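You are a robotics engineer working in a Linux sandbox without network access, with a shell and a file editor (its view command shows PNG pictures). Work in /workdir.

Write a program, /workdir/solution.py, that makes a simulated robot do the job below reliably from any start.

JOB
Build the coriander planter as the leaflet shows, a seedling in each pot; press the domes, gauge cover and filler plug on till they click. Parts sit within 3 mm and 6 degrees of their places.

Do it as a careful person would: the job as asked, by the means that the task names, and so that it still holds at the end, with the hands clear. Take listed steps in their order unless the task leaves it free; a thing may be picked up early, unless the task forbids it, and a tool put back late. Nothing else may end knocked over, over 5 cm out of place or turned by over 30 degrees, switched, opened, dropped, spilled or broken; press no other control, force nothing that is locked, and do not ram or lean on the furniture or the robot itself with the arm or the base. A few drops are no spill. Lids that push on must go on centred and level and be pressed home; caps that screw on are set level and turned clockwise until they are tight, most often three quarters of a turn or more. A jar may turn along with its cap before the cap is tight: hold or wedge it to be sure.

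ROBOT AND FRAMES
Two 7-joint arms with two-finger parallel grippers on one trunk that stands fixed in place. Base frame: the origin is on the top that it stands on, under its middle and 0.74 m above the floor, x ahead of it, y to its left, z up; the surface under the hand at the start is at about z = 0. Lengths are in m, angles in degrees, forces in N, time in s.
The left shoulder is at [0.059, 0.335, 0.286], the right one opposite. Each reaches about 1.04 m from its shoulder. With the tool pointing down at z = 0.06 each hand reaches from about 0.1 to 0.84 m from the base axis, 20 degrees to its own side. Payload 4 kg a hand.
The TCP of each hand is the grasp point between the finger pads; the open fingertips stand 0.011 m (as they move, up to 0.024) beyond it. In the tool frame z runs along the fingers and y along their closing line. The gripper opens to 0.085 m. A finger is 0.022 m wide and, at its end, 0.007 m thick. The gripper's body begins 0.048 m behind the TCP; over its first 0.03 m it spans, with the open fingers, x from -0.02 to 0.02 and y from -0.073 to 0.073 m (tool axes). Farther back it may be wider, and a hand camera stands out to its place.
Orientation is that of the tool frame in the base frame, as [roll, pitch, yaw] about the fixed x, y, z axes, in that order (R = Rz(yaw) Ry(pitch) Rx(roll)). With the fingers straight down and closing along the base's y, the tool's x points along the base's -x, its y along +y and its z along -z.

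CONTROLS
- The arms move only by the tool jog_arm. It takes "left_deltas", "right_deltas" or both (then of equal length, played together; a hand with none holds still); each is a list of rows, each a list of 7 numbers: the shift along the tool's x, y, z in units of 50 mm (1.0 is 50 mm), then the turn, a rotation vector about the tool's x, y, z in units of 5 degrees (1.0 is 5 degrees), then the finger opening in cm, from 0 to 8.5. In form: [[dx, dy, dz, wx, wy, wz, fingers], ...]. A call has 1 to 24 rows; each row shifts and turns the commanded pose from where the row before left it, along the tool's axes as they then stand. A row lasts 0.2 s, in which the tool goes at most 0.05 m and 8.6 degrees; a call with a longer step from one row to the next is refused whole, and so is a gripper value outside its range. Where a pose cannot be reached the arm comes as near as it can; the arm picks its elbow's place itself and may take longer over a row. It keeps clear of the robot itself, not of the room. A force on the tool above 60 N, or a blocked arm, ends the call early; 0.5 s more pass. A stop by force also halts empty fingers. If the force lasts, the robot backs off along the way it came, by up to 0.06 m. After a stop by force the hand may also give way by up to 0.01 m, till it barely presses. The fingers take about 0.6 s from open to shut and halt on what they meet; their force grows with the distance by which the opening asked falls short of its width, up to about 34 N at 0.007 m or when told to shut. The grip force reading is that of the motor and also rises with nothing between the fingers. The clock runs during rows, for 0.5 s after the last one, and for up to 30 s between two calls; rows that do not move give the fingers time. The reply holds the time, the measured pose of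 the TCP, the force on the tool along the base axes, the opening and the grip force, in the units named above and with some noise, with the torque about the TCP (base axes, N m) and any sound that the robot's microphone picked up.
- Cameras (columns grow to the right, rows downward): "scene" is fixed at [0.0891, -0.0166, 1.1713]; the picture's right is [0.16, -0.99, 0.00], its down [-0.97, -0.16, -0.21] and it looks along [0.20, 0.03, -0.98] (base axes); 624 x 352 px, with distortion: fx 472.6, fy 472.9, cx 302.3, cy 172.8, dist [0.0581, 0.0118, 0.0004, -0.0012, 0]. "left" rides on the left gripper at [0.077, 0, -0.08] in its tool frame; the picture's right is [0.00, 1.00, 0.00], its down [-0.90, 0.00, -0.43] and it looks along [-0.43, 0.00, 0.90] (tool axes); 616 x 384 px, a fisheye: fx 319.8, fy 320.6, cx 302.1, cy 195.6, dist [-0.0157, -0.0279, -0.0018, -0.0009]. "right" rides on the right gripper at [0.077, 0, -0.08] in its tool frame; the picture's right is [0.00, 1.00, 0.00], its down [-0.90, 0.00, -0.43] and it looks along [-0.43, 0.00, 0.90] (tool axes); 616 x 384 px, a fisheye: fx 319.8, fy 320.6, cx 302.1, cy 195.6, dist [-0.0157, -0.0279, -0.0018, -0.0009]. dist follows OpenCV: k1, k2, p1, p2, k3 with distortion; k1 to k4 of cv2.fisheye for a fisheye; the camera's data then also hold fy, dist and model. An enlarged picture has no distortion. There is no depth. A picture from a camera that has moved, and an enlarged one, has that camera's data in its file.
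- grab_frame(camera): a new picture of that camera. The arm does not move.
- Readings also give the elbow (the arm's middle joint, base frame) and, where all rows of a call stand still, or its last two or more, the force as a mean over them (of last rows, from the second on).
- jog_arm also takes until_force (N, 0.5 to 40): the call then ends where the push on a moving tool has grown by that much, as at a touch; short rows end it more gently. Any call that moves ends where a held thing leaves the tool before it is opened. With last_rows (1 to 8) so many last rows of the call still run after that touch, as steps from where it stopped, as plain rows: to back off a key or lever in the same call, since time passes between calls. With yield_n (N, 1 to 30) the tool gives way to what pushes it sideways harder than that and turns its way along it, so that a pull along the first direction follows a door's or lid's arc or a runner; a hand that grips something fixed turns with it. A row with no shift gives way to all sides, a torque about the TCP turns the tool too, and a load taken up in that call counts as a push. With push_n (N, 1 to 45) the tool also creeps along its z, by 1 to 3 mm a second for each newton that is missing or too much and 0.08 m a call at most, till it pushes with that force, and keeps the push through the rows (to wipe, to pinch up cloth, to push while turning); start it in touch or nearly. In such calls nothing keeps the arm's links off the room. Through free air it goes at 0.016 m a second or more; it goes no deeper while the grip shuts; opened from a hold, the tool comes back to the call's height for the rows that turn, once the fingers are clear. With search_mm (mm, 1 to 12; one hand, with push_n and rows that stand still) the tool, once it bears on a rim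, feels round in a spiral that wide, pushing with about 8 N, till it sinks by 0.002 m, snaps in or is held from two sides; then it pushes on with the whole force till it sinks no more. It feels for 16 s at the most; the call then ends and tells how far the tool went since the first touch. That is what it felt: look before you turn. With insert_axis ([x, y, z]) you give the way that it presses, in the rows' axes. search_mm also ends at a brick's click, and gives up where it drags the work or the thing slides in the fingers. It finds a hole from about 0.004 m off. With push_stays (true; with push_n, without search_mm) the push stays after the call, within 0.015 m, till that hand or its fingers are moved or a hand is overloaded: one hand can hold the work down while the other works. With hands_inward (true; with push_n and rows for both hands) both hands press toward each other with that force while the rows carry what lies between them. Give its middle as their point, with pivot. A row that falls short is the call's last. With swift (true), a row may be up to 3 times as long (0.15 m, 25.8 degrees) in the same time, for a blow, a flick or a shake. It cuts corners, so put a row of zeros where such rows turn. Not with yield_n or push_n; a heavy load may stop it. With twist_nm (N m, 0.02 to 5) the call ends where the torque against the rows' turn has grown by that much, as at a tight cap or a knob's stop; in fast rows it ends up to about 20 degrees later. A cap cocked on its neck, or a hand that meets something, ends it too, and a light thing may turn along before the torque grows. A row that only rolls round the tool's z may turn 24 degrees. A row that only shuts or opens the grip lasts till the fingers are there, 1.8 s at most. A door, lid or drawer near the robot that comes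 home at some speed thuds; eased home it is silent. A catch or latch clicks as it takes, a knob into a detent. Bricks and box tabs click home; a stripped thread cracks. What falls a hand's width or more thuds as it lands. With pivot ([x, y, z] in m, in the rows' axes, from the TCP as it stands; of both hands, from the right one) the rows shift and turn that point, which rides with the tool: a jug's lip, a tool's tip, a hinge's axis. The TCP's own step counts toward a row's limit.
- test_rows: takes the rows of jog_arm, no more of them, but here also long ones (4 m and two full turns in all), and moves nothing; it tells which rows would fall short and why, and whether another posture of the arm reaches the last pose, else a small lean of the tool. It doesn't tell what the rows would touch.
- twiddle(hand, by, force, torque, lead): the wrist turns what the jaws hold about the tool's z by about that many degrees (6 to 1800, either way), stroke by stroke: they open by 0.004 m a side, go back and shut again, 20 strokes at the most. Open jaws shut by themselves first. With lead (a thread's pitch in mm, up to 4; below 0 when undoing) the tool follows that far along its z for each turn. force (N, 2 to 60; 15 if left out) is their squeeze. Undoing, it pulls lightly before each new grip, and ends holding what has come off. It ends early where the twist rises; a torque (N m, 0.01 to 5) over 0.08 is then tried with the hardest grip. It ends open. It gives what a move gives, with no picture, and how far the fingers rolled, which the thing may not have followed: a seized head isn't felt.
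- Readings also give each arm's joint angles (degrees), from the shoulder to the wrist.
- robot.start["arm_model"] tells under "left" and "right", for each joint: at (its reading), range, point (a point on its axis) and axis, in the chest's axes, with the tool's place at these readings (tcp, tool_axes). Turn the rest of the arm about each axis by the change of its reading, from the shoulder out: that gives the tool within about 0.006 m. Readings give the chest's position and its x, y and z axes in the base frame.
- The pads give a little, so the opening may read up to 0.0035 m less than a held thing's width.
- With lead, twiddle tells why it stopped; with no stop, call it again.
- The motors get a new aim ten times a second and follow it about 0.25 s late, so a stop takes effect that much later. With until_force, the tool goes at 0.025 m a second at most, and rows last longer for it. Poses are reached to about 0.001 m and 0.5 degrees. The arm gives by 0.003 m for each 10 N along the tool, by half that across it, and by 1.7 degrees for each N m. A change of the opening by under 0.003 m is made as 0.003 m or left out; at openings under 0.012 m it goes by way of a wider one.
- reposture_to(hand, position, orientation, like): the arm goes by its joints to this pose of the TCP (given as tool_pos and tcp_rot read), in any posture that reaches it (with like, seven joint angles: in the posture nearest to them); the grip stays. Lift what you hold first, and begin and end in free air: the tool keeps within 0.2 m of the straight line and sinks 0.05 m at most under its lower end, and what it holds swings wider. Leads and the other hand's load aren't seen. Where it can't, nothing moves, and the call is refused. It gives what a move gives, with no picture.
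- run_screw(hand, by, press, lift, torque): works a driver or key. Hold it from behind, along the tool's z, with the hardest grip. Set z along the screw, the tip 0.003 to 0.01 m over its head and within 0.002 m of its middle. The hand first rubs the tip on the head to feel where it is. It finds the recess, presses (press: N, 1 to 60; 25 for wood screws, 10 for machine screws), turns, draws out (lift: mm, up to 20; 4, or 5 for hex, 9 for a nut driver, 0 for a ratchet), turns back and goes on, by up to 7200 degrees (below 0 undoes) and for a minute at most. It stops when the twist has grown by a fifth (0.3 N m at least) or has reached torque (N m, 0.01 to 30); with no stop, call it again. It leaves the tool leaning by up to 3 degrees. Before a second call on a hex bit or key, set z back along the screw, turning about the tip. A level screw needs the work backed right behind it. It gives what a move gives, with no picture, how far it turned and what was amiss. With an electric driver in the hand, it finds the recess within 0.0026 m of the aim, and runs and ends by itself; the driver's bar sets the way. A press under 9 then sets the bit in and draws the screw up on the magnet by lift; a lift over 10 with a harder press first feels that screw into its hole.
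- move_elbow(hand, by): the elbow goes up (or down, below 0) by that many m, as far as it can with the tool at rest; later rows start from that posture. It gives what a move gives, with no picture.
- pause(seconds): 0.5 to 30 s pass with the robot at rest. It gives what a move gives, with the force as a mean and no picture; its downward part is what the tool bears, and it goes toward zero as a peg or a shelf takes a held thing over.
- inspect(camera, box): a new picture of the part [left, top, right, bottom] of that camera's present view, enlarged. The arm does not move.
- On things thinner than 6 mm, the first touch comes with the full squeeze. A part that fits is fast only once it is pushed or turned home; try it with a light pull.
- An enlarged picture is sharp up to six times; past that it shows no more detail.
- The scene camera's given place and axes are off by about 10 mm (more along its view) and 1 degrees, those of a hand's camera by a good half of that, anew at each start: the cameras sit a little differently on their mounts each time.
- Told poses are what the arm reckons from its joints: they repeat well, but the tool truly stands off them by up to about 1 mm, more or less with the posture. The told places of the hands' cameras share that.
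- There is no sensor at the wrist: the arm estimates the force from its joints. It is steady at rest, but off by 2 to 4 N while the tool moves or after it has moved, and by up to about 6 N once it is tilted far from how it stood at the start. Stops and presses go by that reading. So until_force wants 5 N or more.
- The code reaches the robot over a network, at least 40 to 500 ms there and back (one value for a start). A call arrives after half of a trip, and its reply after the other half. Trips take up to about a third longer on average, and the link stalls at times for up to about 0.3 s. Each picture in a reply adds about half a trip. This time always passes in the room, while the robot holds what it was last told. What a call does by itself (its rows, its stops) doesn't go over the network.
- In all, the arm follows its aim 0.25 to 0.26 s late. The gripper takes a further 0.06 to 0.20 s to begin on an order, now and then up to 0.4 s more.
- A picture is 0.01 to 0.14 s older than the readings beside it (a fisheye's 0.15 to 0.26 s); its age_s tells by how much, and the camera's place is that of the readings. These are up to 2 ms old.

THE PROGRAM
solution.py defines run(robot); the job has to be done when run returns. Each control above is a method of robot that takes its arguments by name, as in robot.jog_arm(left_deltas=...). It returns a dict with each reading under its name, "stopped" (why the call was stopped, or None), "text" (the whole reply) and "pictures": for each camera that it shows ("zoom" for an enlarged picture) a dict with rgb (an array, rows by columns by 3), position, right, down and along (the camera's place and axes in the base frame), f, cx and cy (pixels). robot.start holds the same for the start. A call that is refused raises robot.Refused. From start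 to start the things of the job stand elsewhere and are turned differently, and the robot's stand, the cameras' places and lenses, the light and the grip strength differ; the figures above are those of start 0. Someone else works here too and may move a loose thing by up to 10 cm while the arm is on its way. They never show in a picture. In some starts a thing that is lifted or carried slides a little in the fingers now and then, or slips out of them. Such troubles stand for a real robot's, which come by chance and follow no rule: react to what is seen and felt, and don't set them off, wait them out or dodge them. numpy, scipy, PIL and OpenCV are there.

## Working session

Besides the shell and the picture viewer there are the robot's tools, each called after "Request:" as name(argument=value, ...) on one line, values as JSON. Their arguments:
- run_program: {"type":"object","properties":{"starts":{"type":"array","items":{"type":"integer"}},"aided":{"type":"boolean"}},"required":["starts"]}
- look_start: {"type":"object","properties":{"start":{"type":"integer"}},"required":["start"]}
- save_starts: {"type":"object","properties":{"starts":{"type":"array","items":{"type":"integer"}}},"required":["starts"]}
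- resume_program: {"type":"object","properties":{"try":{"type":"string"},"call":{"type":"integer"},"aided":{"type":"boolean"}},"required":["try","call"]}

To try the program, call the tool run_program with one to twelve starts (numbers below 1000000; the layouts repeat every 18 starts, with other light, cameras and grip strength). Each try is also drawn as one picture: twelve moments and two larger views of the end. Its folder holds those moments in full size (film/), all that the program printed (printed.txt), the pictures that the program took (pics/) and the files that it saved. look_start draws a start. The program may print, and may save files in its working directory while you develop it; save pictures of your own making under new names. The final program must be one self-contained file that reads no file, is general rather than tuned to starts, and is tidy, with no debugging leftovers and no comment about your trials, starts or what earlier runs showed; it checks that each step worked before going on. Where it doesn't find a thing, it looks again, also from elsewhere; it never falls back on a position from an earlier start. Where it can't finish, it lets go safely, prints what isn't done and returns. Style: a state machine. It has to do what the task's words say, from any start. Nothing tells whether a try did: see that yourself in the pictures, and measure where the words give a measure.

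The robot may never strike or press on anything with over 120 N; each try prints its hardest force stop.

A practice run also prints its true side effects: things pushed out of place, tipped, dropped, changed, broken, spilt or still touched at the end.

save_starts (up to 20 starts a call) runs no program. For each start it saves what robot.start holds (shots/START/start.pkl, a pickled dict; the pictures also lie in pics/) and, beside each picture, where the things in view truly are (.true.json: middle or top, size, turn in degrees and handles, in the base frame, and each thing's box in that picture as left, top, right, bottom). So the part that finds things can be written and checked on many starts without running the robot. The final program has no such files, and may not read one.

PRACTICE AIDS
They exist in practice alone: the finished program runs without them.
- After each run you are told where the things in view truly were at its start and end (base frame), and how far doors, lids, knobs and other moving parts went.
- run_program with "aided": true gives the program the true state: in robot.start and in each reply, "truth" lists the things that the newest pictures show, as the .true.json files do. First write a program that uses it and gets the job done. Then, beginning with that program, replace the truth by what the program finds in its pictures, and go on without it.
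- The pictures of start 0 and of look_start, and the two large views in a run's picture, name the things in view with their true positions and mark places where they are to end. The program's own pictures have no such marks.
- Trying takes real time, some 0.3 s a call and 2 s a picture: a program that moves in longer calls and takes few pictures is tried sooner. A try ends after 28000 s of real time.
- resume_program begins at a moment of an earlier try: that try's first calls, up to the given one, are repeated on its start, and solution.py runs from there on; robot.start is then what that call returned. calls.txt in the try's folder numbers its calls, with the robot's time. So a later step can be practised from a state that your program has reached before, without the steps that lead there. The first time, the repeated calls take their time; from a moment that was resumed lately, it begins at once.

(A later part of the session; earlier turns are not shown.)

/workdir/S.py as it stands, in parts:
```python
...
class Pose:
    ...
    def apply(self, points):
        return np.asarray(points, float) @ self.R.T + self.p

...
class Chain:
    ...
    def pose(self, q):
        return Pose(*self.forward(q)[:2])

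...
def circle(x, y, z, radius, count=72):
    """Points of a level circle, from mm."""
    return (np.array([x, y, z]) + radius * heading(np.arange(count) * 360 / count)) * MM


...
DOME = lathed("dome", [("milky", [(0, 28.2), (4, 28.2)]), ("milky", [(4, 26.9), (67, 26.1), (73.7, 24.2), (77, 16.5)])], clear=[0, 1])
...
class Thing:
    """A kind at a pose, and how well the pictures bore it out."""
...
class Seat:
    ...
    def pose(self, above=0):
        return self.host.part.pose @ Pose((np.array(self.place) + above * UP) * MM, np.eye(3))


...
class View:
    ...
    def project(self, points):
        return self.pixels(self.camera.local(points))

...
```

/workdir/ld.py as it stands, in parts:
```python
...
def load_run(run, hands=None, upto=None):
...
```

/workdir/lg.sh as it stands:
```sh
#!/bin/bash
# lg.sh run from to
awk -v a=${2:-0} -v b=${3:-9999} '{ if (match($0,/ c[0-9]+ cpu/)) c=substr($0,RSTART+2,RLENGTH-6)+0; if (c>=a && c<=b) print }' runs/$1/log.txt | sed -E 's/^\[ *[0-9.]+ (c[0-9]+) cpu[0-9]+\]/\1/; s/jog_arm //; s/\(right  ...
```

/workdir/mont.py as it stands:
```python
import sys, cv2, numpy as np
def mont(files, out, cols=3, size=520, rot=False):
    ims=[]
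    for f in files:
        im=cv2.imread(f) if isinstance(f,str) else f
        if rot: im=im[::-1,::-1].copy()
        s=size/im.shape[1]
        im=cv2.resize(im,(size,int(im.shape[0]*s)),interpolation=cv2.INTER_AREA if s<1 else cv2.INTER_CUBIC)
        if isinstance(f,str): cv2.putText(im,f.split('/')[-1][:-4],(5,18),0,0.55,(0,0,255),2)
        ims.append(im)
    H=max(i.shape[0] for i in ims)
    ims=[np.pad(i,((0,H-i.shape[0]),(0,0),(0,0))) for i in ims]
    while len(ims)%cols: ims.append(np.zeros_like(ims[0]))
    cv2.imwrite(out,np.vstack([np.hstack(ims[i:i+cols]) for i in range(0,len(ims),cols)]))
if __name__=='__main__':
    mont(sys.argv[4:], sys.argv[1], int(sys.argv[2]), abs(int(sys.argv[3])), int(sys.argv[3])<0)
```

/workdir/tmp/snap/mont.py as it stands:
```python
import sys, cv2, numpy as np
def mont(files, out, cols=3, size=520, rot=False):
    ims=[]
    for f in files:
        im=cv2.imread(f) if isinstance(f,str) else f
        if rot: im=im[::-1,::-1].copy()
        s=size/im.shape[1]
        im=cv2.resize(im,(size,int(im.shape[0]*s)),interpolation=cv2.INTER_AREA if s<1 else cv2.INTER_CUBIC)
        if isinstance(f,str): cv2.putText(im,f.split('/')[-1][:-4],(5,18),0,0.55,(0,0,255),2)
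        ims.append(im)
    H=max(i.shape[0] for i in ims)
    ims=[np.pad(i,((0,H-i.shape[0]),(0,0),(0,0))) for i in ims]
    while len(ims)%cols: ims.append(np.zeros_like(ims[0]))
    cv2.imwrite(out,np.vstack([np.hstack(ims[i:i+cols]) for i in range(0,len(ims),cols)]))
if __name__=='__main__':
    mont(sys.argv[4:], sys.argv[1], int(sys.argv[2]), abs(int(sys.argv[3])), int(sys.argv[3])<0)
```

```bash
cd /workdir; for r in 36 40 42 43 39; do echo == $r; c=$(grep "held deck" runs/019_start$r/log.txt | head -1 | sed -E 's/.* c([0-9]+) cpu.*/\1/'); e=$(grep "check deck" runs/019_start$r/log.txt | head -1 | sed -E 's/.* c([0-9]+) cpu.*/\1/'); W=150 ./lg.sh 019_start$r $((c+1)) $e | grep -v -E "^c[0-9]+ (CHOOSE|APPROACH|VERIFY|INSERT|CARRY)"; done
```

```text
== 36
c137 seat [290.0, 14.8, 74.2] yaw -89.81 b0.00
c143 seat [291.2, 19.0, 74.2] yaw -89.86 b0.00
c149 in hand foot [-0.4, -44.8, 39.7] ax [ 0.005 -0.003 -1. ] b0.71 
c150 {'until_force': 8} [336.4, 19.3, 133.4] F [-0.9, -0.3, -1.6] gap 0.0099 
c151 seat [291.3, 19.2, 74.2] yaw -89.90 b0.00
c151 in hand foot [-0.1, -44.7, 39.3] ax [-0.015 -0.003 -1. ] b0.62 
c152 {'until_force': 7} [336.4, 20.1, 124.6] F [-1.4, -1.7, -1.1] gap 0.0099 
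c153 {'until_force': 6} [335.8, 19.9, 117.3] F [-0.9, -1.1, 0.2] gap 0.0099 stopped in row 8 : touch
c154 {'push_n': 10} [335.9, 19.6, 116.8] F [-2.3, -0.1, 9.2] gap 0.0099 
c155 {} [335.9, 19.6, 116.9] F [-1.5, -1.2, 4.3] gap 0.0099 
c155 let go [291.0, 19.3, 77.8] rel seat [-0.0, -0.3, 3.6] 
c156 {} [335.8, 19.4, 116.8] F [-0.9, -0.8, 0.1] gap 0.0211 
c157 {} [336.1, 21.4, 184.6] F [0.0, -1.4, -0.5] gap 0.0211 
c158 check deck [-0.1, -0.3, 1.5] tilt 0.6 b0.73/0.6 ok
== 40
c138 seat [291.8, -85.3, 74.1] yaw -89.79 b0.00
c144 seat [289.7, -82.2, 74.1] yaw -89.99 b0.00
c150 in hand foot [-3.4, 44.9, 46.1] ax [ 0.018 0.002 -1. ] b0.78 27 17 33 78 22 24 22 18 33 29 26
c151 {'until_force': 8} [335.4, -84.9, 140.3] F [-1.4, -0.6, -3.6] gap 0.0101 
c152 seat [289.1, -81.6, 74.1] yaw -89.59 b0.00
c152 in hand foot [-3.5, 45.0, 46.4] ax [ 0.018 0.002 -1. ] b0.61 61 26 14 45 21 9 37 11 19 44 44
c153 {'until_force': 7} [333.5, -83.2, 131.7] F [-0.3, 0.1, -2.5] gap 0.0101 
c154 {'until_force': 6} [334.4, -83.7, 124.1] F [2.5, -0.2, -2.1] gap 0.0101 stopped in row 8 : touch
c155 {'push_n': 10} [334.3, -84.1, 123.9] F [1.1, 1.6, 6.8] gap 0.0101 
c156 {} [334.5, -84.1, 123.9] F [0.7, 0.4, 5.9] gap 0.0101 
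c157 {} [334.3, -84.2, 123.9] F [2.7, 0.4, 2.5] gap 0.0101 
c157 let go [289.2, -81.6, 77.5] rel seat [-0.0, 0.1, 3.5] 
c158 {} [334.1, -84.3, 123.7] F [0.5, -0.8, -0.4] gap 0.0213 
c159 {} [333.8, -83.1, 191.7] F [-0.5, -0.2, 0.2] gap 0.0213 
c160 check deck [-0.2, -0.1, 2.6] tilt 1.3 b0.72/0.6 ok
== 42
c176 seat [291.1, -84.3, 74.2] yaw -89.98 b0.00
c182 seat [289.1, -85.4, 74.2] yaw -88.95 b0.00
c188 in hand foot [-2.9, -44.9, 38.9] ax [ 0.007 -0.002 -1. ] b0.81 
c189 {'until_force': 8} [334.2, -83.8, 133.2] F [-0.1, -0.1, -0.4] gap 0.0099 
c190 seat [289.4, -85.4, 74.2] yaw -89.07 b0.00
c190 in hand foot [-1.3, -44.5, 39.3] ax [ 0.005 -0.003 -1. ] b0.75 
c191 {'until_force': 7} [334.6, -83.6, 124.4] F [1.2, -0.5, 1.1] gap 0.0099 
c192 {'until_force': 6} [333.9, -82.3, 117.4] F [0.1, 0.6, 4.1] gap 0.0099 stopped in row 9 : touch
c193 {'push_n': 10} [334.0, -82.4, 116.8] F [-0.2, 1.8, 8.6] gap 0.0099 
c194 {} [333.8, -82.8, 117.3] F [-0.1, 0.5, 3.8] gap 0.0099 
c194 let go [288.9, -84.8, 78.5] rel seat [-0.6, -0.5, 4.3] 
c195 {} [333.8, -82.8, 116.0] F [0.2, 0.3, 2.7] gap 0.0203 
c196 {} [333.8, -83.0, 186.8] F [-0.8, -1.1, 2.0] gap 0.0203 
c197 check deck [-0.4, -0.2, 0.6] tilt 0.1 b0.54/0.6 ok
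== 43
c138 reposture_to {'hand': 'left'} [291.1, -58.5, 249.4] F [2.5, 0.3, -1.4] gap 0.02 
c140 seat [290.2, -85.6, 74.2] yaw -89.92 b0.39
c141 in hand foot [0.6, -26.9, 26.9] ax [ 0.004 0.001 -1. ] b0.71 
c142 {'until_force': 8} [290.4, -58.5, 120.5] F [1.5, 0.3, -2.3] gap 0.02 
c143 seat [290.2, -85.2, 74.2] yaw -89.88 b0.38
c143 in hand foot [0.8, -26.8, 27.2] ax [-0.005 0. -1. ] b0.68 
c144 {'until_force': 7} [290.6, -58.6, 113.0] F [1.5, 0.7, -1.8] gap 0.02 
c145 {'until_force': 6} [290.5, -58.3, 101.9] F [1.6, 1.8, -2.0] gap 0.02 stopped in row 10 : touch
c145 let go [289.8, -85.1, 74.7] rel seat [-0.1, -0.3, 0.5] 
c146 {} [291.1, -59.2, 102.0] F [1.9, 0.9, -1.1] gap 0.0311 
c147 {} [291.1, -58.2, 172.3] F [2.9, 0.2, 0.8] gap 0.0311 
c148 check deck [-0.4, 0.1, -0.4] tilt 0.3 b0.73/0.6 ok
== 39
c166 reposture_to {'hand': 'right'} [337.1, 13.7, 250.1] F [-0.3, -1.0, -1.1] gap 0.0099 
c168 seat [291.9, 13.5, 74.0] yaw -90.27 b0.00
c174 in hand foot [-1.7, 45.0, 46.2] ax [ 0.009 0.002 -1. ] b0.46 29 19 29 46 21 27 11 11 25 8 24
c175 {'until_force': 8} [300.9, 13.5, 146.2] F [-0.8, -2.3, -1.6] gap 0.0099 
c176 {'until_force': 8} [286.6, 12.2, 143.7] F [0.0, -0.1, -1.9] gap 0.0099 right hand out of reach, approached as far as the arm can: row 11 (row 11:
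c177 {'until_force': 8} [285.7, -3.7, 142.8] F [-0.1, 0.4, -1.1] gap 0.0099 
c178 {'until_force': 7} [282.1, -23.4, 141.1] F [0.0, 1.4, -0.9] gap 0.0099 
c179 {'until_force': 7} [282.0, -25.5, 141.0] F [-0.4, 0.7, -0.2] gap 0.0099 
c180 seat [291.0, 14.3, 74.0] yaw 89.86 b0.21
c180 in hand foot [-2.9, 45.6, 53.3] ax [ 0.031 -0.001 -1. ] b0.59 7 15 23 59 14 30 9 0 22 33 10
c181 {'until_force': 7} [276.3, -42.6, 139.3] F [-0.7, -2.0, -1.9] gap 0.0099 
c182 {'until_force': 6} [273.9, -54.4, 137.7] F [1.3, 0.9, 0.5] gap 0.0099 stopped in row 14 : touch
c182 AGAIN does not go in 15.6
c183 {} [273.9, -54.5, 140.4] F [2.3, 0.3, -1.5] gap 0.0099 
c184 seat [291.0, 16.0, 74.0] yaw 89.86 b0.36
c184 in hand foot [-2.6, 45.6, 53.7] ax [ 0.029 0. -1. ] b0.59 59 33 28 47 25 19 32 27 23 30 36
c185 {'until_force': 7} [273.8, -54.5, 140.3] F [2.2, 0.1, -1.3] gap 0.0099 right hand out of reach, approached as far as the arm can: row 1 (row 1: j
c186 {'until_force': 7} [272.5, -56.3, 139.9] F [0.8, -0.7, -0.2] gap 0.0099 
c187 {'until_force': 6} [265.4, -73.6, 135.8] F [1.3, 1.0, 1.3] gap 0.0105 
c188 {'until_force': 6} [252.1, -94.6, 131.1] F [1.9, 2.2, 3.0] gap 0.0105 
c189 {'until_force': 6} [247.4, -98.9, 129.5] F [0.0, -0.9, 2.5] gap 0.0105 
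c190 {'push_n': 12, 'search_mm': 4} [243.9, -102.7, 127.4] F [-1.6, -0.6, 7.1] gap 0.0099 right hand out of reach, approached as far as the arm can: r
c191 {} [243.6, -102.6, 127.4] F [-2.5, -0.7, 1.6] gap 0.0099 
c191 AGAIN does not go in 7.3
c192 {} [243.7, -103.6, 137.7] F [-1.5, -0.5, -0.5] gap 0.0099 
c193 seat [291.5, 16.7, 74.0] yaw 89.94 b0.52
c193 in hand foot [-10.5, 45.9, 56.8] ax [ 0.247 -0.007 -0.969] b0.68 33 18 59 31 13 68 13 14 30 12 24
c194 {'until_force': 7} [243.7, -103.7, 137.6] F [-1.6, -0.7, -0.4] gap 0.0099 right hand out of reach, approached as far as the arm can: row 1 (row 1
c195 {'until_force': 7} [235.1, -106.3, 135.0] F [-0.9, 0.5, -0.6] gap 0.0099 
c196 {'until_force': 6} [235.1, -106.4, 134.6] F [-0.9, -0.3, -1.1] gap 0.0099 right hand out of reach, approached as far as the arm can: row 2 (row 2
c197 {'until_force': 6} [235.1, -106.5, 134.5] F [-1.0, -0.2, -1.1] gap 0.0099 right hand out of reach, approached as far as the arm can: row 2 (row 2
c198 {'until_force': 6} [234.1, -106.3, 133.8] F [-0.7, -0.3, -0.8] gap 0.0099 right hand out of reach, approached as far as the arm can: row 2 (row 2
c199 {'until_force': 6} [230.4, -106.8, 132.4] F [-0.9, -0.6, -0.7] gap 0.0099 
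c200 {'push_n': 12, 'search_mm': 4} [234.4, -106.9, 125.9] F [-3.0, 2.5, 8.0] gap 0.0105 right hand out of reach, approached as far as the arm can: ro
c201 {} [234.5, -107.3, 125.9] F [-1.7, 1.8, 3.3] gap 0.0105 
c202 {'push_n': 10} [234.7, -107.2, 125.8] F [-2.1, 0.4, 8.7] gap 0.0105 
c203 {} [234.8, -107.9, 125.5] F [-2.0, 1.5, 3.1] gap 0.0105 
c203 let go [279.7, -77.1, 75.7] rel seat [-93.8, 11.7, 1.6] 
c204 {} [234.7, -107.9, 125.5] F [-0.9, 0.5, -0.5] gap 0.0218 
c205 {} [234.7, -128.6, 191.3] F [-1.5, 0.0, -0.7] gap 0.0218 
c206 check deck [-0.2, 0.6, -0.2] tilt 0.3 b0.10/0.5 BAD
```

```bash
cd /workdir; for r in 36 42 43; do echo == $r; grep -E "SETBACK|AGAIN|check|let go" runs/019_start$r/log.txt | sed -E 's/^\[ *[0-9.]+ (c[0-9]+) cpu[0-9]+\]/\1/; s/let go \[[^]]*\] rel seat/LG/; s/  +/ /g' | grep -v -E "LG \[-?[0-9]{2,3}\.|LG \[[^,]*, -?[0-9]{2,3}\." | cut -c1-90 | paste -sd' ' | sed -E 's/ (c[0-9]+ LG)/\n\1/g; s/ (c[0-9]+ (SETBACK|AGAIN))/\n\1/g' | cut -c1-420; done
```

```text
== 36
c56 LG [0.1, -0.0, -0.4]  c59 check wick [0.6, -0.2, -0.3] tilt 0.4 b0.47/0.8 ok
c77 LG [-0.0, -0.1, -1.1]  c80 check wick [0.8, -0.4, -0.4] tilt 0.5 b0.52/0.8 ok
c98 LG [-0.0, 0.6, -0.8]  c101 check wick [-0.1, -0.4, -0.8] tilt 0.4 b0.64/0.8 ok
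c120 LG [0.3, 0.5, -0.1]  c123 check wick [0.7, 0.2, -0.2] tilt 0.3 b0.51/0.8 ok
c155 LG [-0.0, -0.3, 3.6]  c158 check deck [-0.1, -0.3, 1.5] tilt 0.6 b0.73/0.6 ok
c180 LG [-1.0, -0.3, -0.4]  c183 check float [-0.5, 0.2, -0.5] tilt 0.8 b0.66/0.3 ok
c202 AGAIN does not go in 9.0
c210 LG [2.4, 0.1, 0.4] clicked c213 check filler plug [1.5, 0.3, -1.1] tilt 0.6 b0.85/0.7 ok
c270 LG [-0.1, -0.4, 0.8] clicked c273 check gauge cover [0.1, 0.2, 0.2] tilt 0.5 b0.52/1.0 ok
c292 LG [0.7, 0.6, 0.7]  c295 check pot [0.6, 0.9, 0.1] tilt 0.2 b0.77/0.8 ok
c314 LG [-0.3, -0.5, -0.4]  c317 check pot [-0.2, -0.8, -0.3] tilt 0.2 b0.73/0.8 ok
c354 LG [-0.5, -0.5, -0.1]  c357 check pot [-0.9, -0.3, 0.1] tilt 0.5 b0.77/0.8 ok
c392 LG [1.6, 0.1, 1.7]  c395 check pot [1.7, 0.2, 0.3] tilt 0.1 b0.76/0.8 ok
c413 LG [-0.6, -0.8, 3.7]  c416 check seedling [-1.9, -0.0, -0.8] tilt 2.0 b0.53/0.4 ok
c434 LG [-0.2, -0.7, 3.1]  c437 check seedling [-0.2, -0.7, -0.1] tilt 0.7 b0.45/0.4 ok
c450 SETBACK carry the left arm took another posture than planned
c475 LG [0.6, 0.1, 3.0]  c478 check seedling [-0.1, -0.2, -0.4] tilt 0.1 b0.55/0.4 ok
c513 LG [0.5, -0.3, 3.9]  c516 check seedling [-0.1, 0.1, -0.5] tilt 0.2 b0.49/0.4 ok
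c544 LG [-2.6, -0.1, -12.1] clicked c547 check dome [-0.7, 0.4, -0.5] tilt 1.0 b0.46/1.1 ok
c558 SETBACK reset the right arm finds no clear way
c592 AGAIN does not click 5.2
c604 AGAIN does not click 4.7
c617 LG [-5.0, -1.1, -4.0] clicked c620 check dome [-0.7, 1.0, -0.4] tilt 0.5 b0.22/1.0 BAD
c630 SETBACK grasp the dome is not where it was seen
c630 SETBACK grasp the dome is not where it was seen
c675 LG [-1.3, 0.3, -1.5] clicked c678 check dome [0.3, -0.3, 0.6] tilt 1.2 b0.62/1.1 ok
c724 SETBACK grasp the dome is not where it was seen
c724 SETBACK grasp the dome is not where it was seen
c749 LG [-2.4, 0.0, -2.8] clicked c752 check dome [-1.1, 0.6, -0.1] tilt 0.7 b0.51/1.1 ok c756 check filler plug [0.2, 1.3, 0.8] tilt 0.5 b0.89/1.2 ok c756 check gauge cover [-0.1, 1.0, 1.2] tilt 0.2 b0.67/1.8 ok c756 check dome [-1.3, 0.6, 0.9] tilt 0.2 b0.11/1.7 BAD c756 check dome [-0.9, 0.1, 0.2] tilt 0.6 b0.46/2.0 ok c756 check dome [0.3, 0.4, 0.2] tilt 0.4 b0.46/2.1 ok c756 check dome [-0.6, 1.2, 0.4] tilt 0.6 
== 42
c56 LG [-0.2, 0.0, -0.2]  c59 check wick [0.9, 0.4, -0.4] tilt 0.6 b0.40/0.8 ok
c80 LG [0.1, -0.2, -1.5]  c83 check wick [0.7, 0.3, -0.6] tilt 0.4 b0.54/0.8 ok
c121 LG [-0.3, -0.6, -0.4]  c124 check wick [0.8, 0.3, -0.5] tilt 0.5 b0.53/0.8 ok
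c160 LG [0.1, -0.2, -0.2]  c163 check wick [0.1, -1.1, -0.6] tilt 0.6 b0.49/0.8 ok
c194 LG [-0.6, -0.5, 4.3]  c197 check deck [-0.4, -0.2, 0.6] tilt 0.1 b0.54/0.6 ok
c216 LG [0.7, -1.6, -0.5]  c219 check float [0.1, -0.4, -0.5] tilt 0.6 b0.61/0.3 ok
c237 AGAIN does not go in 9.4
c244 LG [-0.1, -0.4, 1.5] clicked c247 check filler plug [-0.2, 0.6, 2.1] tilt 0.3 b0.93/0.7 ok
c290 LG [0.6, -0.2, 2.3] clicked c293 check gauge cover [0.9, -0.4, 1.0] tilt 0.8 b0.67/1.0 ok
c312 LG [0.9, -0.6, 0.0]  c315 check pot [0.0, -0.8, 0.3] tilt 0.2 b0.78/0.8 ok
c333 LG [-0.1, 0.3, -0.3]  c336 check pot [0.0, 0.2, 0.3] tilt 0.5 b0.79/0.8 ok
c354 LG [0.5, 1.0, 1.5]  c357 check pot [-0.1, 1.2, 0.2] tilt 0.2 b0.74/0.8 ok
c393 LG [-0.0, -0.1, 1.7]  c396 check pot [0.4, 0.4, 0.3] tilt 0.2 b0.78/0.8 ok
c415 LG [0.0, -1.6, 3.8]  c418 check seedling [0.3, -1.7, -0.9] tilt 1.9 b0.56/0.4 ok
c456 LG [0.4, -0.1, 3.7]  c459 check seedling [-0.3, -0.7, -0.6] tilt 1.0 b0.27/0.4 BAD c463 check seedling [0.1, 0.1, -0.2] tilt 0.1 b0.43/0.8 ok
c498 LG [-0.5, 1.5, 4.6]  c501 check seedling [-0.4, 1.0, -0.0] tilt 0.7 b0.40/0.4 ok
c553 LG [-0.1, 0.2, 3.5]  c556 check seedling [-0.2, -0.1, -0.2] tilt 0.1 b0.41/0.4 ok
c594 AGAIN does not go in 14.5
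c607 AGAIN does not click -16.0
c619 AGAIN does not click -15.5
c619 SETBACK press the dome does not click
c653 AGAIN does not click -14.2
c665 AGAIN does not click -19.5
c677 AGAIN does not click -20.0
c677 SETBACK press the dome does not click
c707 LG [-0.7, 2.2, -10.6] clicked c710 check dome [0.7, -0.0, 0.1] tilt 0.5 b0.61/1.1 ok
c749 LG [0.2, -0.2, -5.8] clicked c752 check dome [0.4, -0.4, 0.5] tilt 0.6 b0.56/1.0 ok
c791 LG [-0.2, -0.3, -0.3] clicked c794 check dome [-0.9, -0.6, 0.6] tilt 0.5 b0.47/1.1 ok
c807 SETBACK grasp the dome is not where it was seen
c807 SETBACK grasp the dome is not where it was seen
c851 LG [0.2, -0.5, -4.8] clicked c854 check dome [0.0, -0.8, -0.3] tilt 0.3 b0.64/1.0 ok c858 check filler plug [-0.5, 0.3, 0.3] tilt 0.3 b0.94/1.3 ok c858 check gauge cover [-0.1, -0.0, 0.3] tilt 0.5 b0.82/1.9 ok c858 check dome [0.1, -0.0, 0.4] tilt 0.5 b0.42/1.9 ok c858 check dome [-0.6, 0.0, 0.6] tilt 0.3 b0.49/2.1 ok c858 check dome [-1.1, -0.6, 0.5] tilt 0.4 b0.41/2.1 ok c858 check dome [-0.7, -0.6, 0.3] tilt 
== 43
c58 LG [0.3, 0.6, -1.4]  c61 check wick [-0.3, -0.3, -0.6] tilt 0.5 b0.55/0.8 ok
c79 LG [0.3, 0.5, -1.0]  c82 check wick [-0.3, -0.3, -0.7] tilt 0.4 b0.63/0.8 ok
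c100 LG [-0.4, 0.6, -1.6]  c103 check wick [-0.1, -0.6, -0.7] tilt 0.5 b0.56/0.8 ok
c122 LG [0.2, -0.1, -1.2]  c125 check wick [0.1, 0.5, -0.5] tilt 0.3 b0.52/0.8 ok
c145 LG [-0.1, -0.3, 0.5]  c148 check deck [-0.4, 0.1, -0.4] tilt 0.3 b0.73/0.6 ok
c168 LG [-0.9, -0.4, -0.9]  c171 check float [-0.2, -0.4, -0.5] tilt 0.7 b0.56/0.3 ok
c191 LG [-0.4, 0.4, 0.7] clicked c194 check filler plug [0.3, 0.8, -0.4] tilt 0.2 b0.93/0.7 ok
c252 LG [-0.5, 0.1, 1.1] clicked c255 check gauge cover [-0.6, 0.1, 0.2] tilt 0.3 b0.56/1.0 ok
c274 LG [0.5, 0.7, 0.9]  c277 check pot [0.3, 0.7, 0.1] tilt 0.1 b0.72/0.8 ok
c295 LG [1.4, 0.8, 0.7]  c298 check pot [0.5, 0.8, -0.0] tilt 0.3 b0.76/0.8 ok
c317 LG [0.2, -0.1, 0.2]  c320 check pot [0.3, -0.5, 0.2] tilt 0.1 b0.76/0.8 ok
c340 LG [0.4, 0.1, -0.4]  c343 check pot [0.0, 0.1, 0.4] tilt 0.3 b0.79/0.8 ok
c362 LG [-0.2, -0.5, 3.0]  c365 check seedling [-0.5, -0.4, 0.1] tilt 0.7 b0.46/0.4 ok
c383 LG [0.8, -0.0, 3.6]  c386 check seedling [0.4, -0.0, -0.2] tilt 0.5 b0.34/0.4 ok
c406 LG [-0.4, 0.2, 3.8]  c409 check seedling [-0.7, 0.3, 0.1] tilt 0.7 b0.39/0.4 ok
c427 LG [-0.6, -0.2, 3.2]  c430 check seedling [-0.2, -0.2, -0.1] tilt 0.3 b0.46/0.4 ok
c454 LG [-0.9, 1.2, -1.6] clicked c457 check dome [0.8, 0.1, 0.1] tilt 0.5 b0.43/1.1 ok
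c474 SETBACK reset the right arm stopped on its way (stopped in row 2 (right hand): the ar
c499 LG [-0.2, 0.3, 0.5] clicked c502 check dome [0.0, 0.9, 0.3] tilt 0.7 b0.62/1.0 ok
c544 LG [-1.8, 0.9, -1.1] clicked c547 check dome [-0.7, 1.3, 0.1] tilt 0.5 b0.54/1.1 ok
c602 LG [-0.4, 0.6, -0.9] clicked c605 check dome [-1.5, 1.0, -0.2] tilt 0.3 b0.47/1.0 ok c609 check filler plug [0.2, 0.7, 0.4] tilt 0.5 b0.96/1.0 ok c609 check gauge cover [0.1, -0.3, 1.2] tilt 1.0 b0.69/1.9 ok c609 check dome [0.0, -0.8, 0.9] tilt 0.4 b0.15/1.8 BAD c609 check dome [-0.1, -0.3, 0.8] tilt 0.7 b0.38/1.9 ok c609 check dome [-0.9, 1.1, 0.5] tilt 0.1 b0.57/2.1 ok c609 check dome [-1.6, 1.3, -0.1] tilt 0
```

View /workdir/tmp/a.jpg

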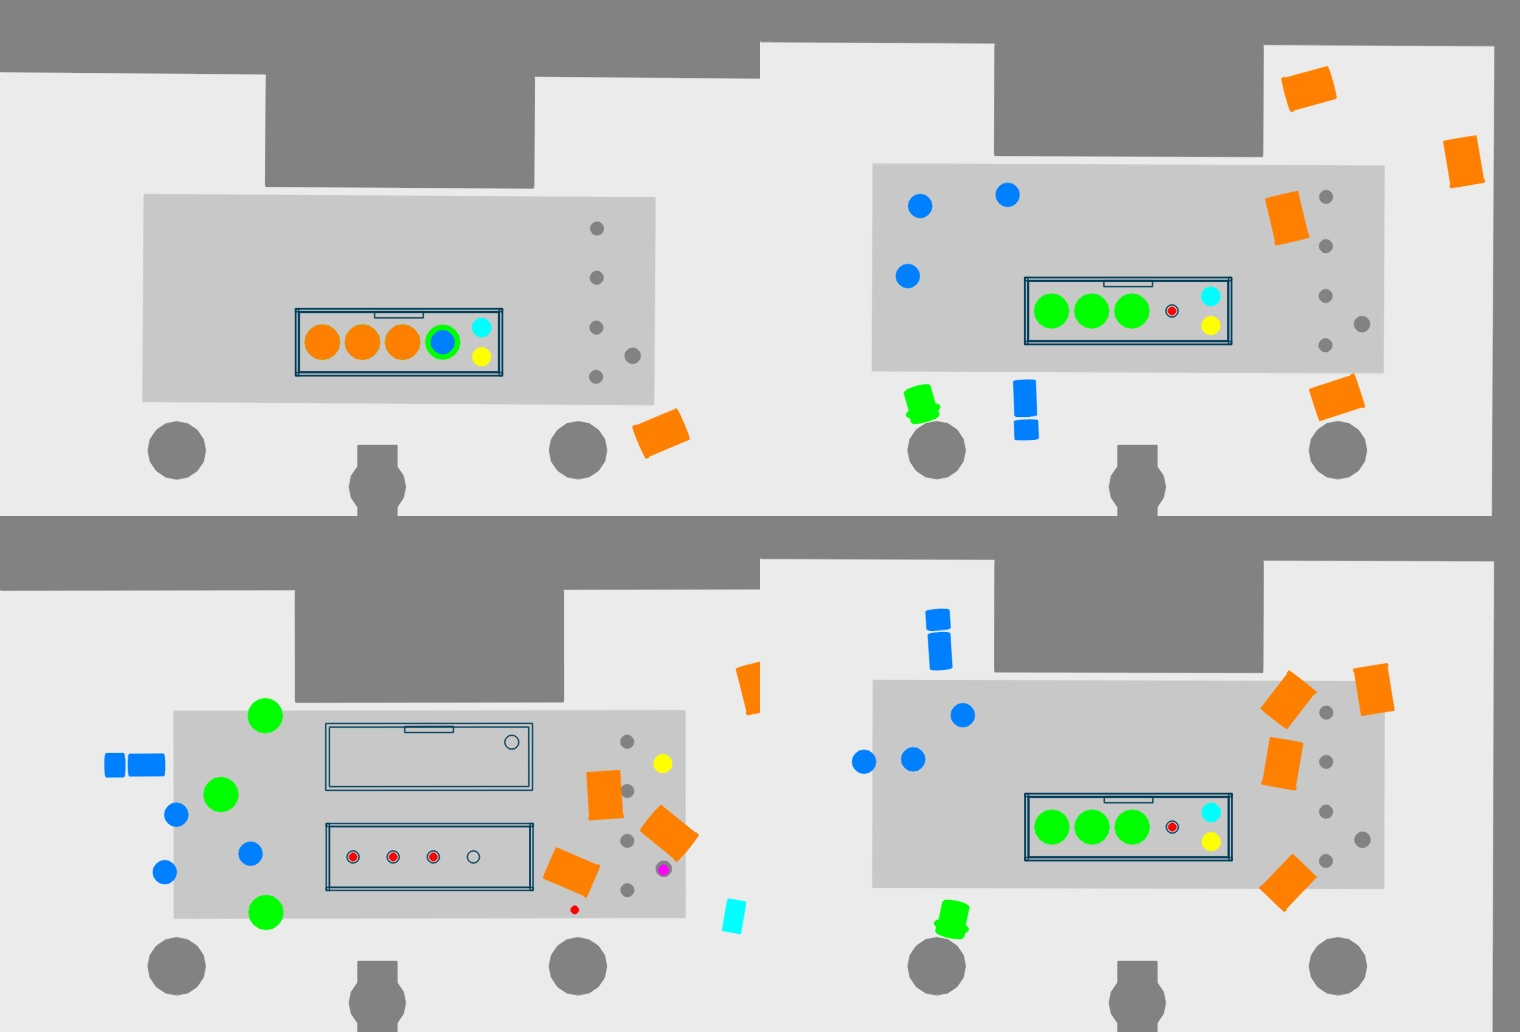

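```bash
cd /workdir; W=170 ./lg.sh 019_start42 583 622 | grep -v -E "^c[0-9]+ (CHOOSE|APPROACH|VERIFY)|\{\} "; echo ...; W=170 ./lg.sh 019_start42 696 708 | grep -v -E "^c[0-9]+ (CHOOSE|APPROACH|VERIFY)|\{\} "
```

```text
c584 {'until_force': 9} [451.0, -194.8, 76.0] F [0.2, 0.6, 2.7] gap 0.0691 
c585 shut 51.2 28.4
c586 held dome@[451, -194, 50] ax[0.0, -0.0, 1.0] b0.96 gap 51.2 w 53.0 open 69.0 cost 0.0 tilt 0 slant 0 foot [0.0, 0.0, 64.5] ax [-0. 0. -1.]
c586 CARRY right 
c588 seat [288.8, 42.8, 89.4] yaw -89.73 b0.87
c589 in hand foot [-8.5, -0.5, 64.1] ax [ 0.19 0.007 -0.982] b0.44 25 26 44 17 4 39 15 2 25 26 38
c590 {'until_force': 8} [286.0, 44.5, 225.9] F [-0.6, -0.3, 0.8] gap 0.0512 
c590 INSERT right 
c591 {'until_force': 7} [285.1, 45.3, 177.6] F [-0.8, -0.9, 7.2] gap 0.0512 
c592 seat [289.1, 42.0, 89.4] yaw -89.71 b0.77
c592 in hand foot [-6.9, 0.1, 63.9] ax [ 0.169 0. -0.986] b0.43 43 53 25 22 51 12 27 33 6 31 5
c593 {'until_force': 7} [285.9, 44.5, 174.5] F [-0.9, -1.0, 2.5] gap 0.0509 stopped in row 4 : touch
c594 {'until_force': 6} [284.9, 45.1, 168.0] F [0.1, 0.0, 2.9] gap 0.0509 stopped in row 9 : touch
c594 AGAIN does not go in 14.5
c595 INSERT right 
c596 seat [288.8, 42.6, 89.4] yaw -89.73 b0.80
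c596 in hand foot [-7.3, -0.2, 64.4] ax [ 0.16 0.002 -0.987] b0.48 48 16 23 46 20 14 24 4 31 49 41
c597 {'until_force': 7} [285.9, 44.1, 169.4] F [-0.7, 0.8, 1.9] gap 0.0509 
c598 {'until_force': 6} [285.9, 44.1, 167.9] F [-0.6, 0.5, 2.9] gap 0.0509 stopped in row 3 : touch
c599 {'push_n': 12, 'search_mm': 4} [289.3, 43.8, 161.2] F [-0.2, 1.2, 4.6] gap 0.0504 the right tool went since the first touch: [0.0031, -0.0004, -0.0063] | stopped in 
c599 PRESS right 
c600 {'push_n': 28} [290.4, 44.2, 159.8] F [-0.7, -0.6, 27.0] gap 0.0504 
c604 {'push_n': 40} [292.9, 42.9, 136.9] F [-3.9, -1.1, 36.0] gap 0.0515 
c607 AGAIN does not click -16.0
c608 INSERT right 
c609 seat [289.0, 42.0, 89.4] yaw -89.71 b0.83
c609 in hand foot [-11.3, -0.8, 63.0] ax [ 0.192 0.003 -0.981] b0.29 29 4 29 33 8 30 31 10 42 5 17
c610 {'until_force': 7} [287.7, 41.7, 167.9] F [-0.7, 1.0, 3.3] gap 0.0504 
c611 {'until_force': 6} [287.9, 42.0, 150.6] F [-0.5, 0.9, 2.4] gap 0.0504 
c611 PRESS right 
c612 {'push_n': 28} [290.5, 40.9, 138.3] F [-4.2, -1.4, 28.9] gap 0.0509 
c616 {'push_n': 40} [291.8, 41.7, 136.0] F [-4.8, -3.5, 39.6] gap 0.052 
c619 AGAIN does not click -15.5
c619 SETBACK press the dome does not click
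c619 RECOVER right 
c620 RESET right 
c622 in hand foot [-19.6, -1.0, 61.0] ax [ 0.313 0.01 -0.95 ] b0.39 39 6 32 22 6 51 51 10 51 10 20
...
c697 seat [288.3, 42.3, 89.5] yaw -89.70 b0.90
c698 in hand foot [-4.0, 0.0, 70.8] ax [ 0.101 0. -0.995] b0.49 31 32 49 23 5 49 27 4 26 27 40
c699 {'until_force': 8} [285.4, 40.9, 232.7] F [-0.4, 1.0, 1.8] gap 0.0515 
c699 INSERT right 
c700 {'until_force': 7} [285.0, 40.1, 181.3] F [0.5, 0.7, 3.5] gap 0.0515 
c701 seat [288.1, 42.1, 89.5] yaw -89.56 b0.66
c701 in hand foot [-3.9, -0.3, 70.4] ax [ 0.091 0.002 -0.996] b0.37 37 8 16 34 14 9 28 24 40 38 39
c702 {'until_force': 7} [285.6, 41.9, 175.5] F [-1.5, 0.6, 1.4] gap 0.0515 
c703 {'until_force': 6} [285.5, 39.9, 157.9] F [0.6, -0.7, 6.0] gap 0.0515 
c703 PRESS right 
c704 {'push_n': 28} [289.1, 42.0, 150.0] F [0.5, -3.2, 25.3] gap 0.0512 heard: snap
c707 let go [290.3, 42.8, 79.0] rel seat [-0.7, 2.2, -10.6] clicked
```

```bash
cd /workdir; ls runs/019_start42 | grep -E "o(589|592|596|609|698|701|622)"; cd runs/019_start42; python3 ../../mont.py ../../tmp/a.jpg 3 520 o589_hand.jpg o592_hand.jpg o596_hand.jpg o609_hand.jpg o698_hand.jpg o701_hand.jpg
```

```text
o589_hand.jpg
o592_hand.jpg
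o596_hand.jpg
o609_hand.jpg
o622_hand.jpg
o698_hand.jpg
o701_hand.jpg
```

View /workdir/tmp/a.jpg

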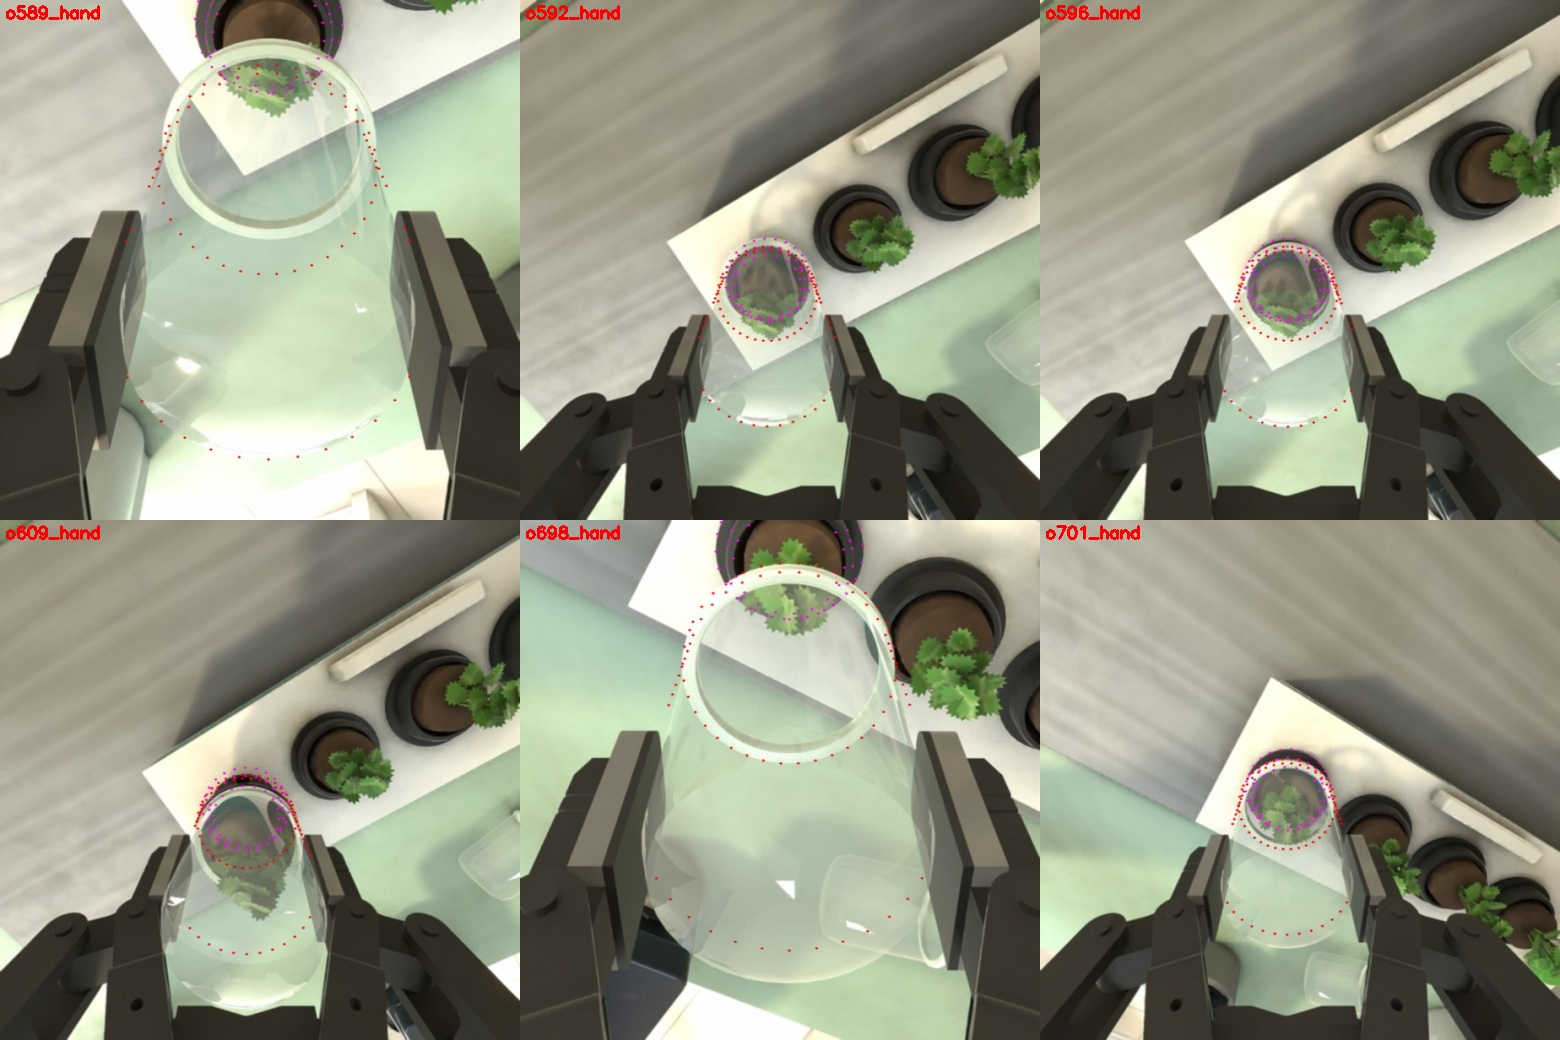

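```bash
cd /workdir; cat ld.py ov.py; cat > t22.py <<'E'
import sys
from ld import *
from ov import draw
import S
from S import *
out=[]
for run in ('019_start42','019_start36','019_start43'):
    job, arms, views = load_run(run)
    prev=None
    vs=[v for v in views if v.meta['load'] and v.meta['load'][0]=='dome' and v.meta['state']=='CARRY']
    for v in vs:
        m=v.meta
        if abs(m['load'][1][2]-0.0645)<0.001 and abs(m['load'][1][0])<1e-4 and v.f>1000:
            print(run, m['call'], m['gap'], v.f, v.size)
            out.append((run,v))
print(len(out))
ims=[]
for run,v in out[:6]:
    m=v.meta; pose=Pose(*m['pose'])
    t=Thing(DOME, pose@Pose(*m['load'][1:]))
    im=np.clip((v.image[:,:,::-1]-10),0,255).astype(np.uint8).copy()
    for r,h,c in ((28.2,0,(0,0,255)),(28.2,4,(0,0,255)),(23.5,0,(255,0,0)),(26.1,67,(255,0,255)),(24.2,73.7,(255,0,255)),(16.5,77,(255,0,255))):
        for u,w in v.project(t.pose.apply(circle(0,0,h,r,48))): cv2.circle(im,(int(u*8),int(w*8)),10,c,-1,cv2.LINE_AA,3)
    cv2.imwrite(f'tmp/d{len(ims)}.jpg',im); ims.append(f'tmp/d{len(ims)}.jpg')
import os; os.system('python3 mont.py tmp/a.jpg 3 560 '+' '.join(ims))
E
export OMP_NUM_THREADS=1 OPENBLAS_NUM_THREADS=1; timeout 300 python3 t22.py
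```

```text
"""Loads the zoom pictures of a run as views."""
import json, glob, pickle, os, time, cv2, numpy as np
from S import *
import fake
from mont import mont
def load_run(run, hands=None, upto=None):
    n = int(run.split('start')[1]); robot = fake.Fake(n % 18)
    job = Job(robot); arms = {a.hand: a for a in job.arms}
    meta = pickle.load(open(f'runs/{run}/views.pkl','rb')) if os.path.exists(f'runs/{run}/views.pkl') else None
    views = []
    for i, f in enumerate(sorted(glob.glob(f'runs/{run}/pics/*zoom.json'))[:upto]):
        d = json.load(open(f)); d['rgb'] = cv2.imread(f[:-4]+'png')[:, :, ::-1]
        if meta:
            if i >= len(meta): break
            m = meta[i]
            for h in HANDS: arms[h].q = m['q'][h]; arms[h].pose = arms[h].chain.pose(m['q'][h])
            a = arms[m['hand']]; a.pose = Pose(*m['pose']); gap = m['gap']
            extra = [s.grown(0.008) for s in a.links()[:3] + a.other.body()]
        else:
            a = arms[hands(i)]; a.pose = camera_pose(d) @ a.mount.inverse(); gap = 0.085; extra = []; m = {}
        v = View(d, a, [s.moved(a.pose).grown(0.002) for s in finger_solids(gap)] + extra); v.rgb = d['rgb']; v.meta = m; v.file = f
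        views.append(v)
    return job, arms, views
from ov import draw
"""Offline helpers on saved surveys."""
import pickle, time, glob, json, cv2, numpy as np
from S import *
import fake
from mont import mont
def load(run):
    d = pickle.load(open(f'/workdir/runs/{run}/survey.pkl','rb'))
    scene = Scene(); robot = fake.Fake(d['start'])
    arms = {h: Arm(robot,h,scene) for h in HANDS}; arms['left'].other, arms['right'].other = arms['right'], arms['left']
    views = []
    for v in d['views']:
        for h in HANDS: arms[h].q = v['q'][h]; arms[h].pose = arms[h].chain.pose(v['q'][h])
        a = arms[v['hand']]; a.pose = Pose(*v['pose'])
        views.append(View(v['picture'], a, [s.moved(a.pose).grown(0.002) for s in finger_solids(v['gap'])] + [s.grown(0.008) for s in a.links()[:3] + a.other.body()]))
        views[-1].rgb = v['picture']['rgb']
    return scene, arms, views, robot
COL = {'wick':(0,0,255),'float':(255,0,255),'filler plug':(0,255,255),'gauge cover':(255,255,0),'pot':(0,255,0),'seedling':(255,128,0),'dome':(0,128,255)}
def draw(view, things, solids=(), s=1, normals=False, gain=None, texts=None):
    im = view.rgb[:,:,::-1].astype(np.float32); im = np.clip(im*(gain or max(1,120/im.mean())),0,255).astype(np.uint8)
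    im = cv2.resize(im,None,fx=s,fy=s,interpolation=cv2.INTER_CUBIC)
    for k,t in enumerate(things):
        eye = view.camera.p
        P,T,_ = outline(t.kind, t.pose.local(eye), 60 if t.kind.round and s==1 and view.f<600 else 200); P = t.pose.apply(P); keep = ~hidden(view.blockers+list(solids),P,eye)
        uv = (view.project(P[keep])+0.5)*s-0.5
        c = COL.get(t.kind.name,(0,0,255))
        if not len(uv): continue
        N = view.normals(P[keep], T[keep]@t.pose.R.T)
        for (u,v),n in zip(uv,N):
            if abs(u)<5000 and abs(v)<5000:
                cv2.circle(im,(int(u*8),int(v*8)),7,c,-1,cv2.LINE_AA,3)
                if normals: cv2.line(im,(int(u),int(v)),(int(u+6*n[0]),int(v+6*n[1])),c,1)
        if texts and np.abs(uv.mean(0)).max()<5000: cv2.putText(im,texts[k],tuple(int(x) for x in uv.mean(0)),0,0.45,(255,255,255),1)
    return im
0Traceback (most recent call last):
  File "/workdir/mont.py", line 16, in <module>
    mont(sys.argv[4:], sys.argv[1], int(sys.argv[2]), abs(int(sys.argv[3])), int(sys.argv[3])<0)
    ~~~~^^^^^^^^^^^^^^^^^^^^^^^^^^^^^^^^^^^^^^^^^^^^^^^^^^^^^^^^^^^^^^^^^^^^^^^^^^^^^^^^^^^^^^^^
  File "/workdir/mont.py", line 11, in mont
    H=max(i.shape[0] for i in ims)
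ValueError: max() iterable argument is empty
```

View /workdir/tmp/a.jpg

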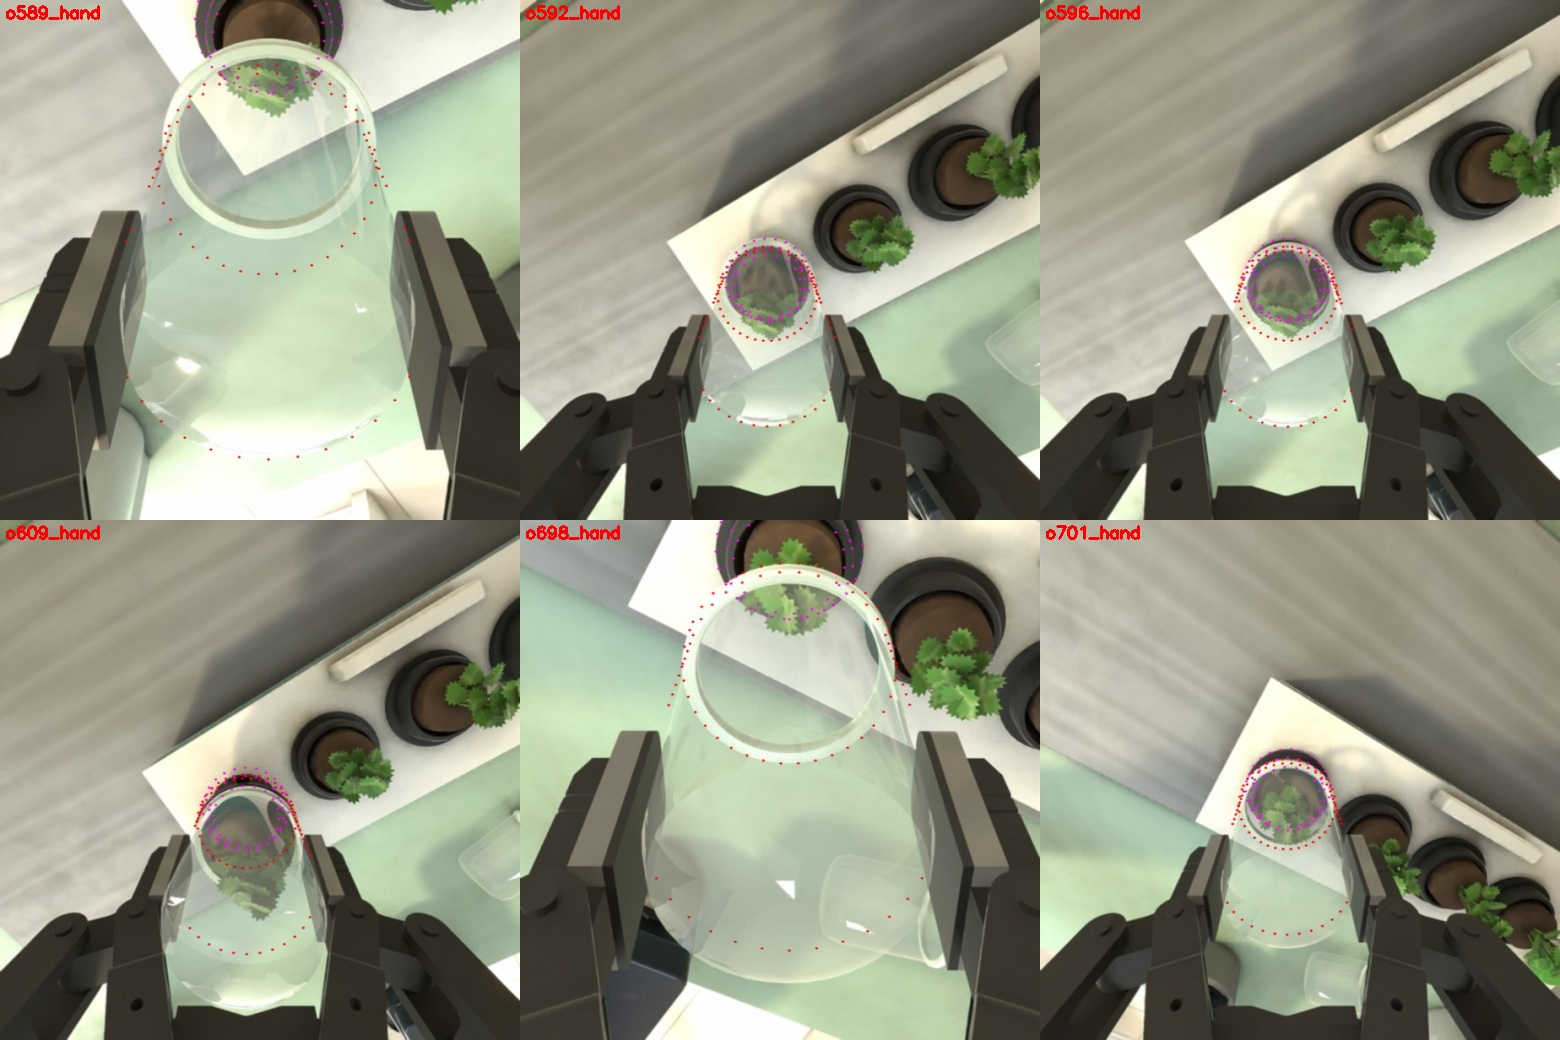

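```bash
cd /workdir; sed -i 's/ and v.f>1000:/ and v.f>600:/' t22.py; export OMP_NUM_THREADS=1 OPENBLAS_NUM_THREADS=1; timeout 300 python3 t22.py
```

```text
019_start42 589 0.0512 797.9 [616 616]
019_start42 640 0.0515 797.9 [616 616]
019_start42 698 0.0515 797.9 [616 616]
019_start42 741 0.0515 797.9 [616 616]
019_start42 783 0.0496 797.9 [616 616]
019_start42 842 0.052 797.9 [616 616]
019_start36 531 0.0517 749.3 [616 616]
019_start36 579 0.05 749.3 [616 616]
019_start36 666 0.0508 749.3 [616 616]
019_start36 740 0.0504 749.3 [616 616]
019_start43 445 0.0517 646.7 [616 616]
019_start43 490 0.0497 646.7 [616 616]
019_start43 536 0.0508 646.7 [616 616]
019_start43 595 0.0511 646.7 [616 616]
14
```

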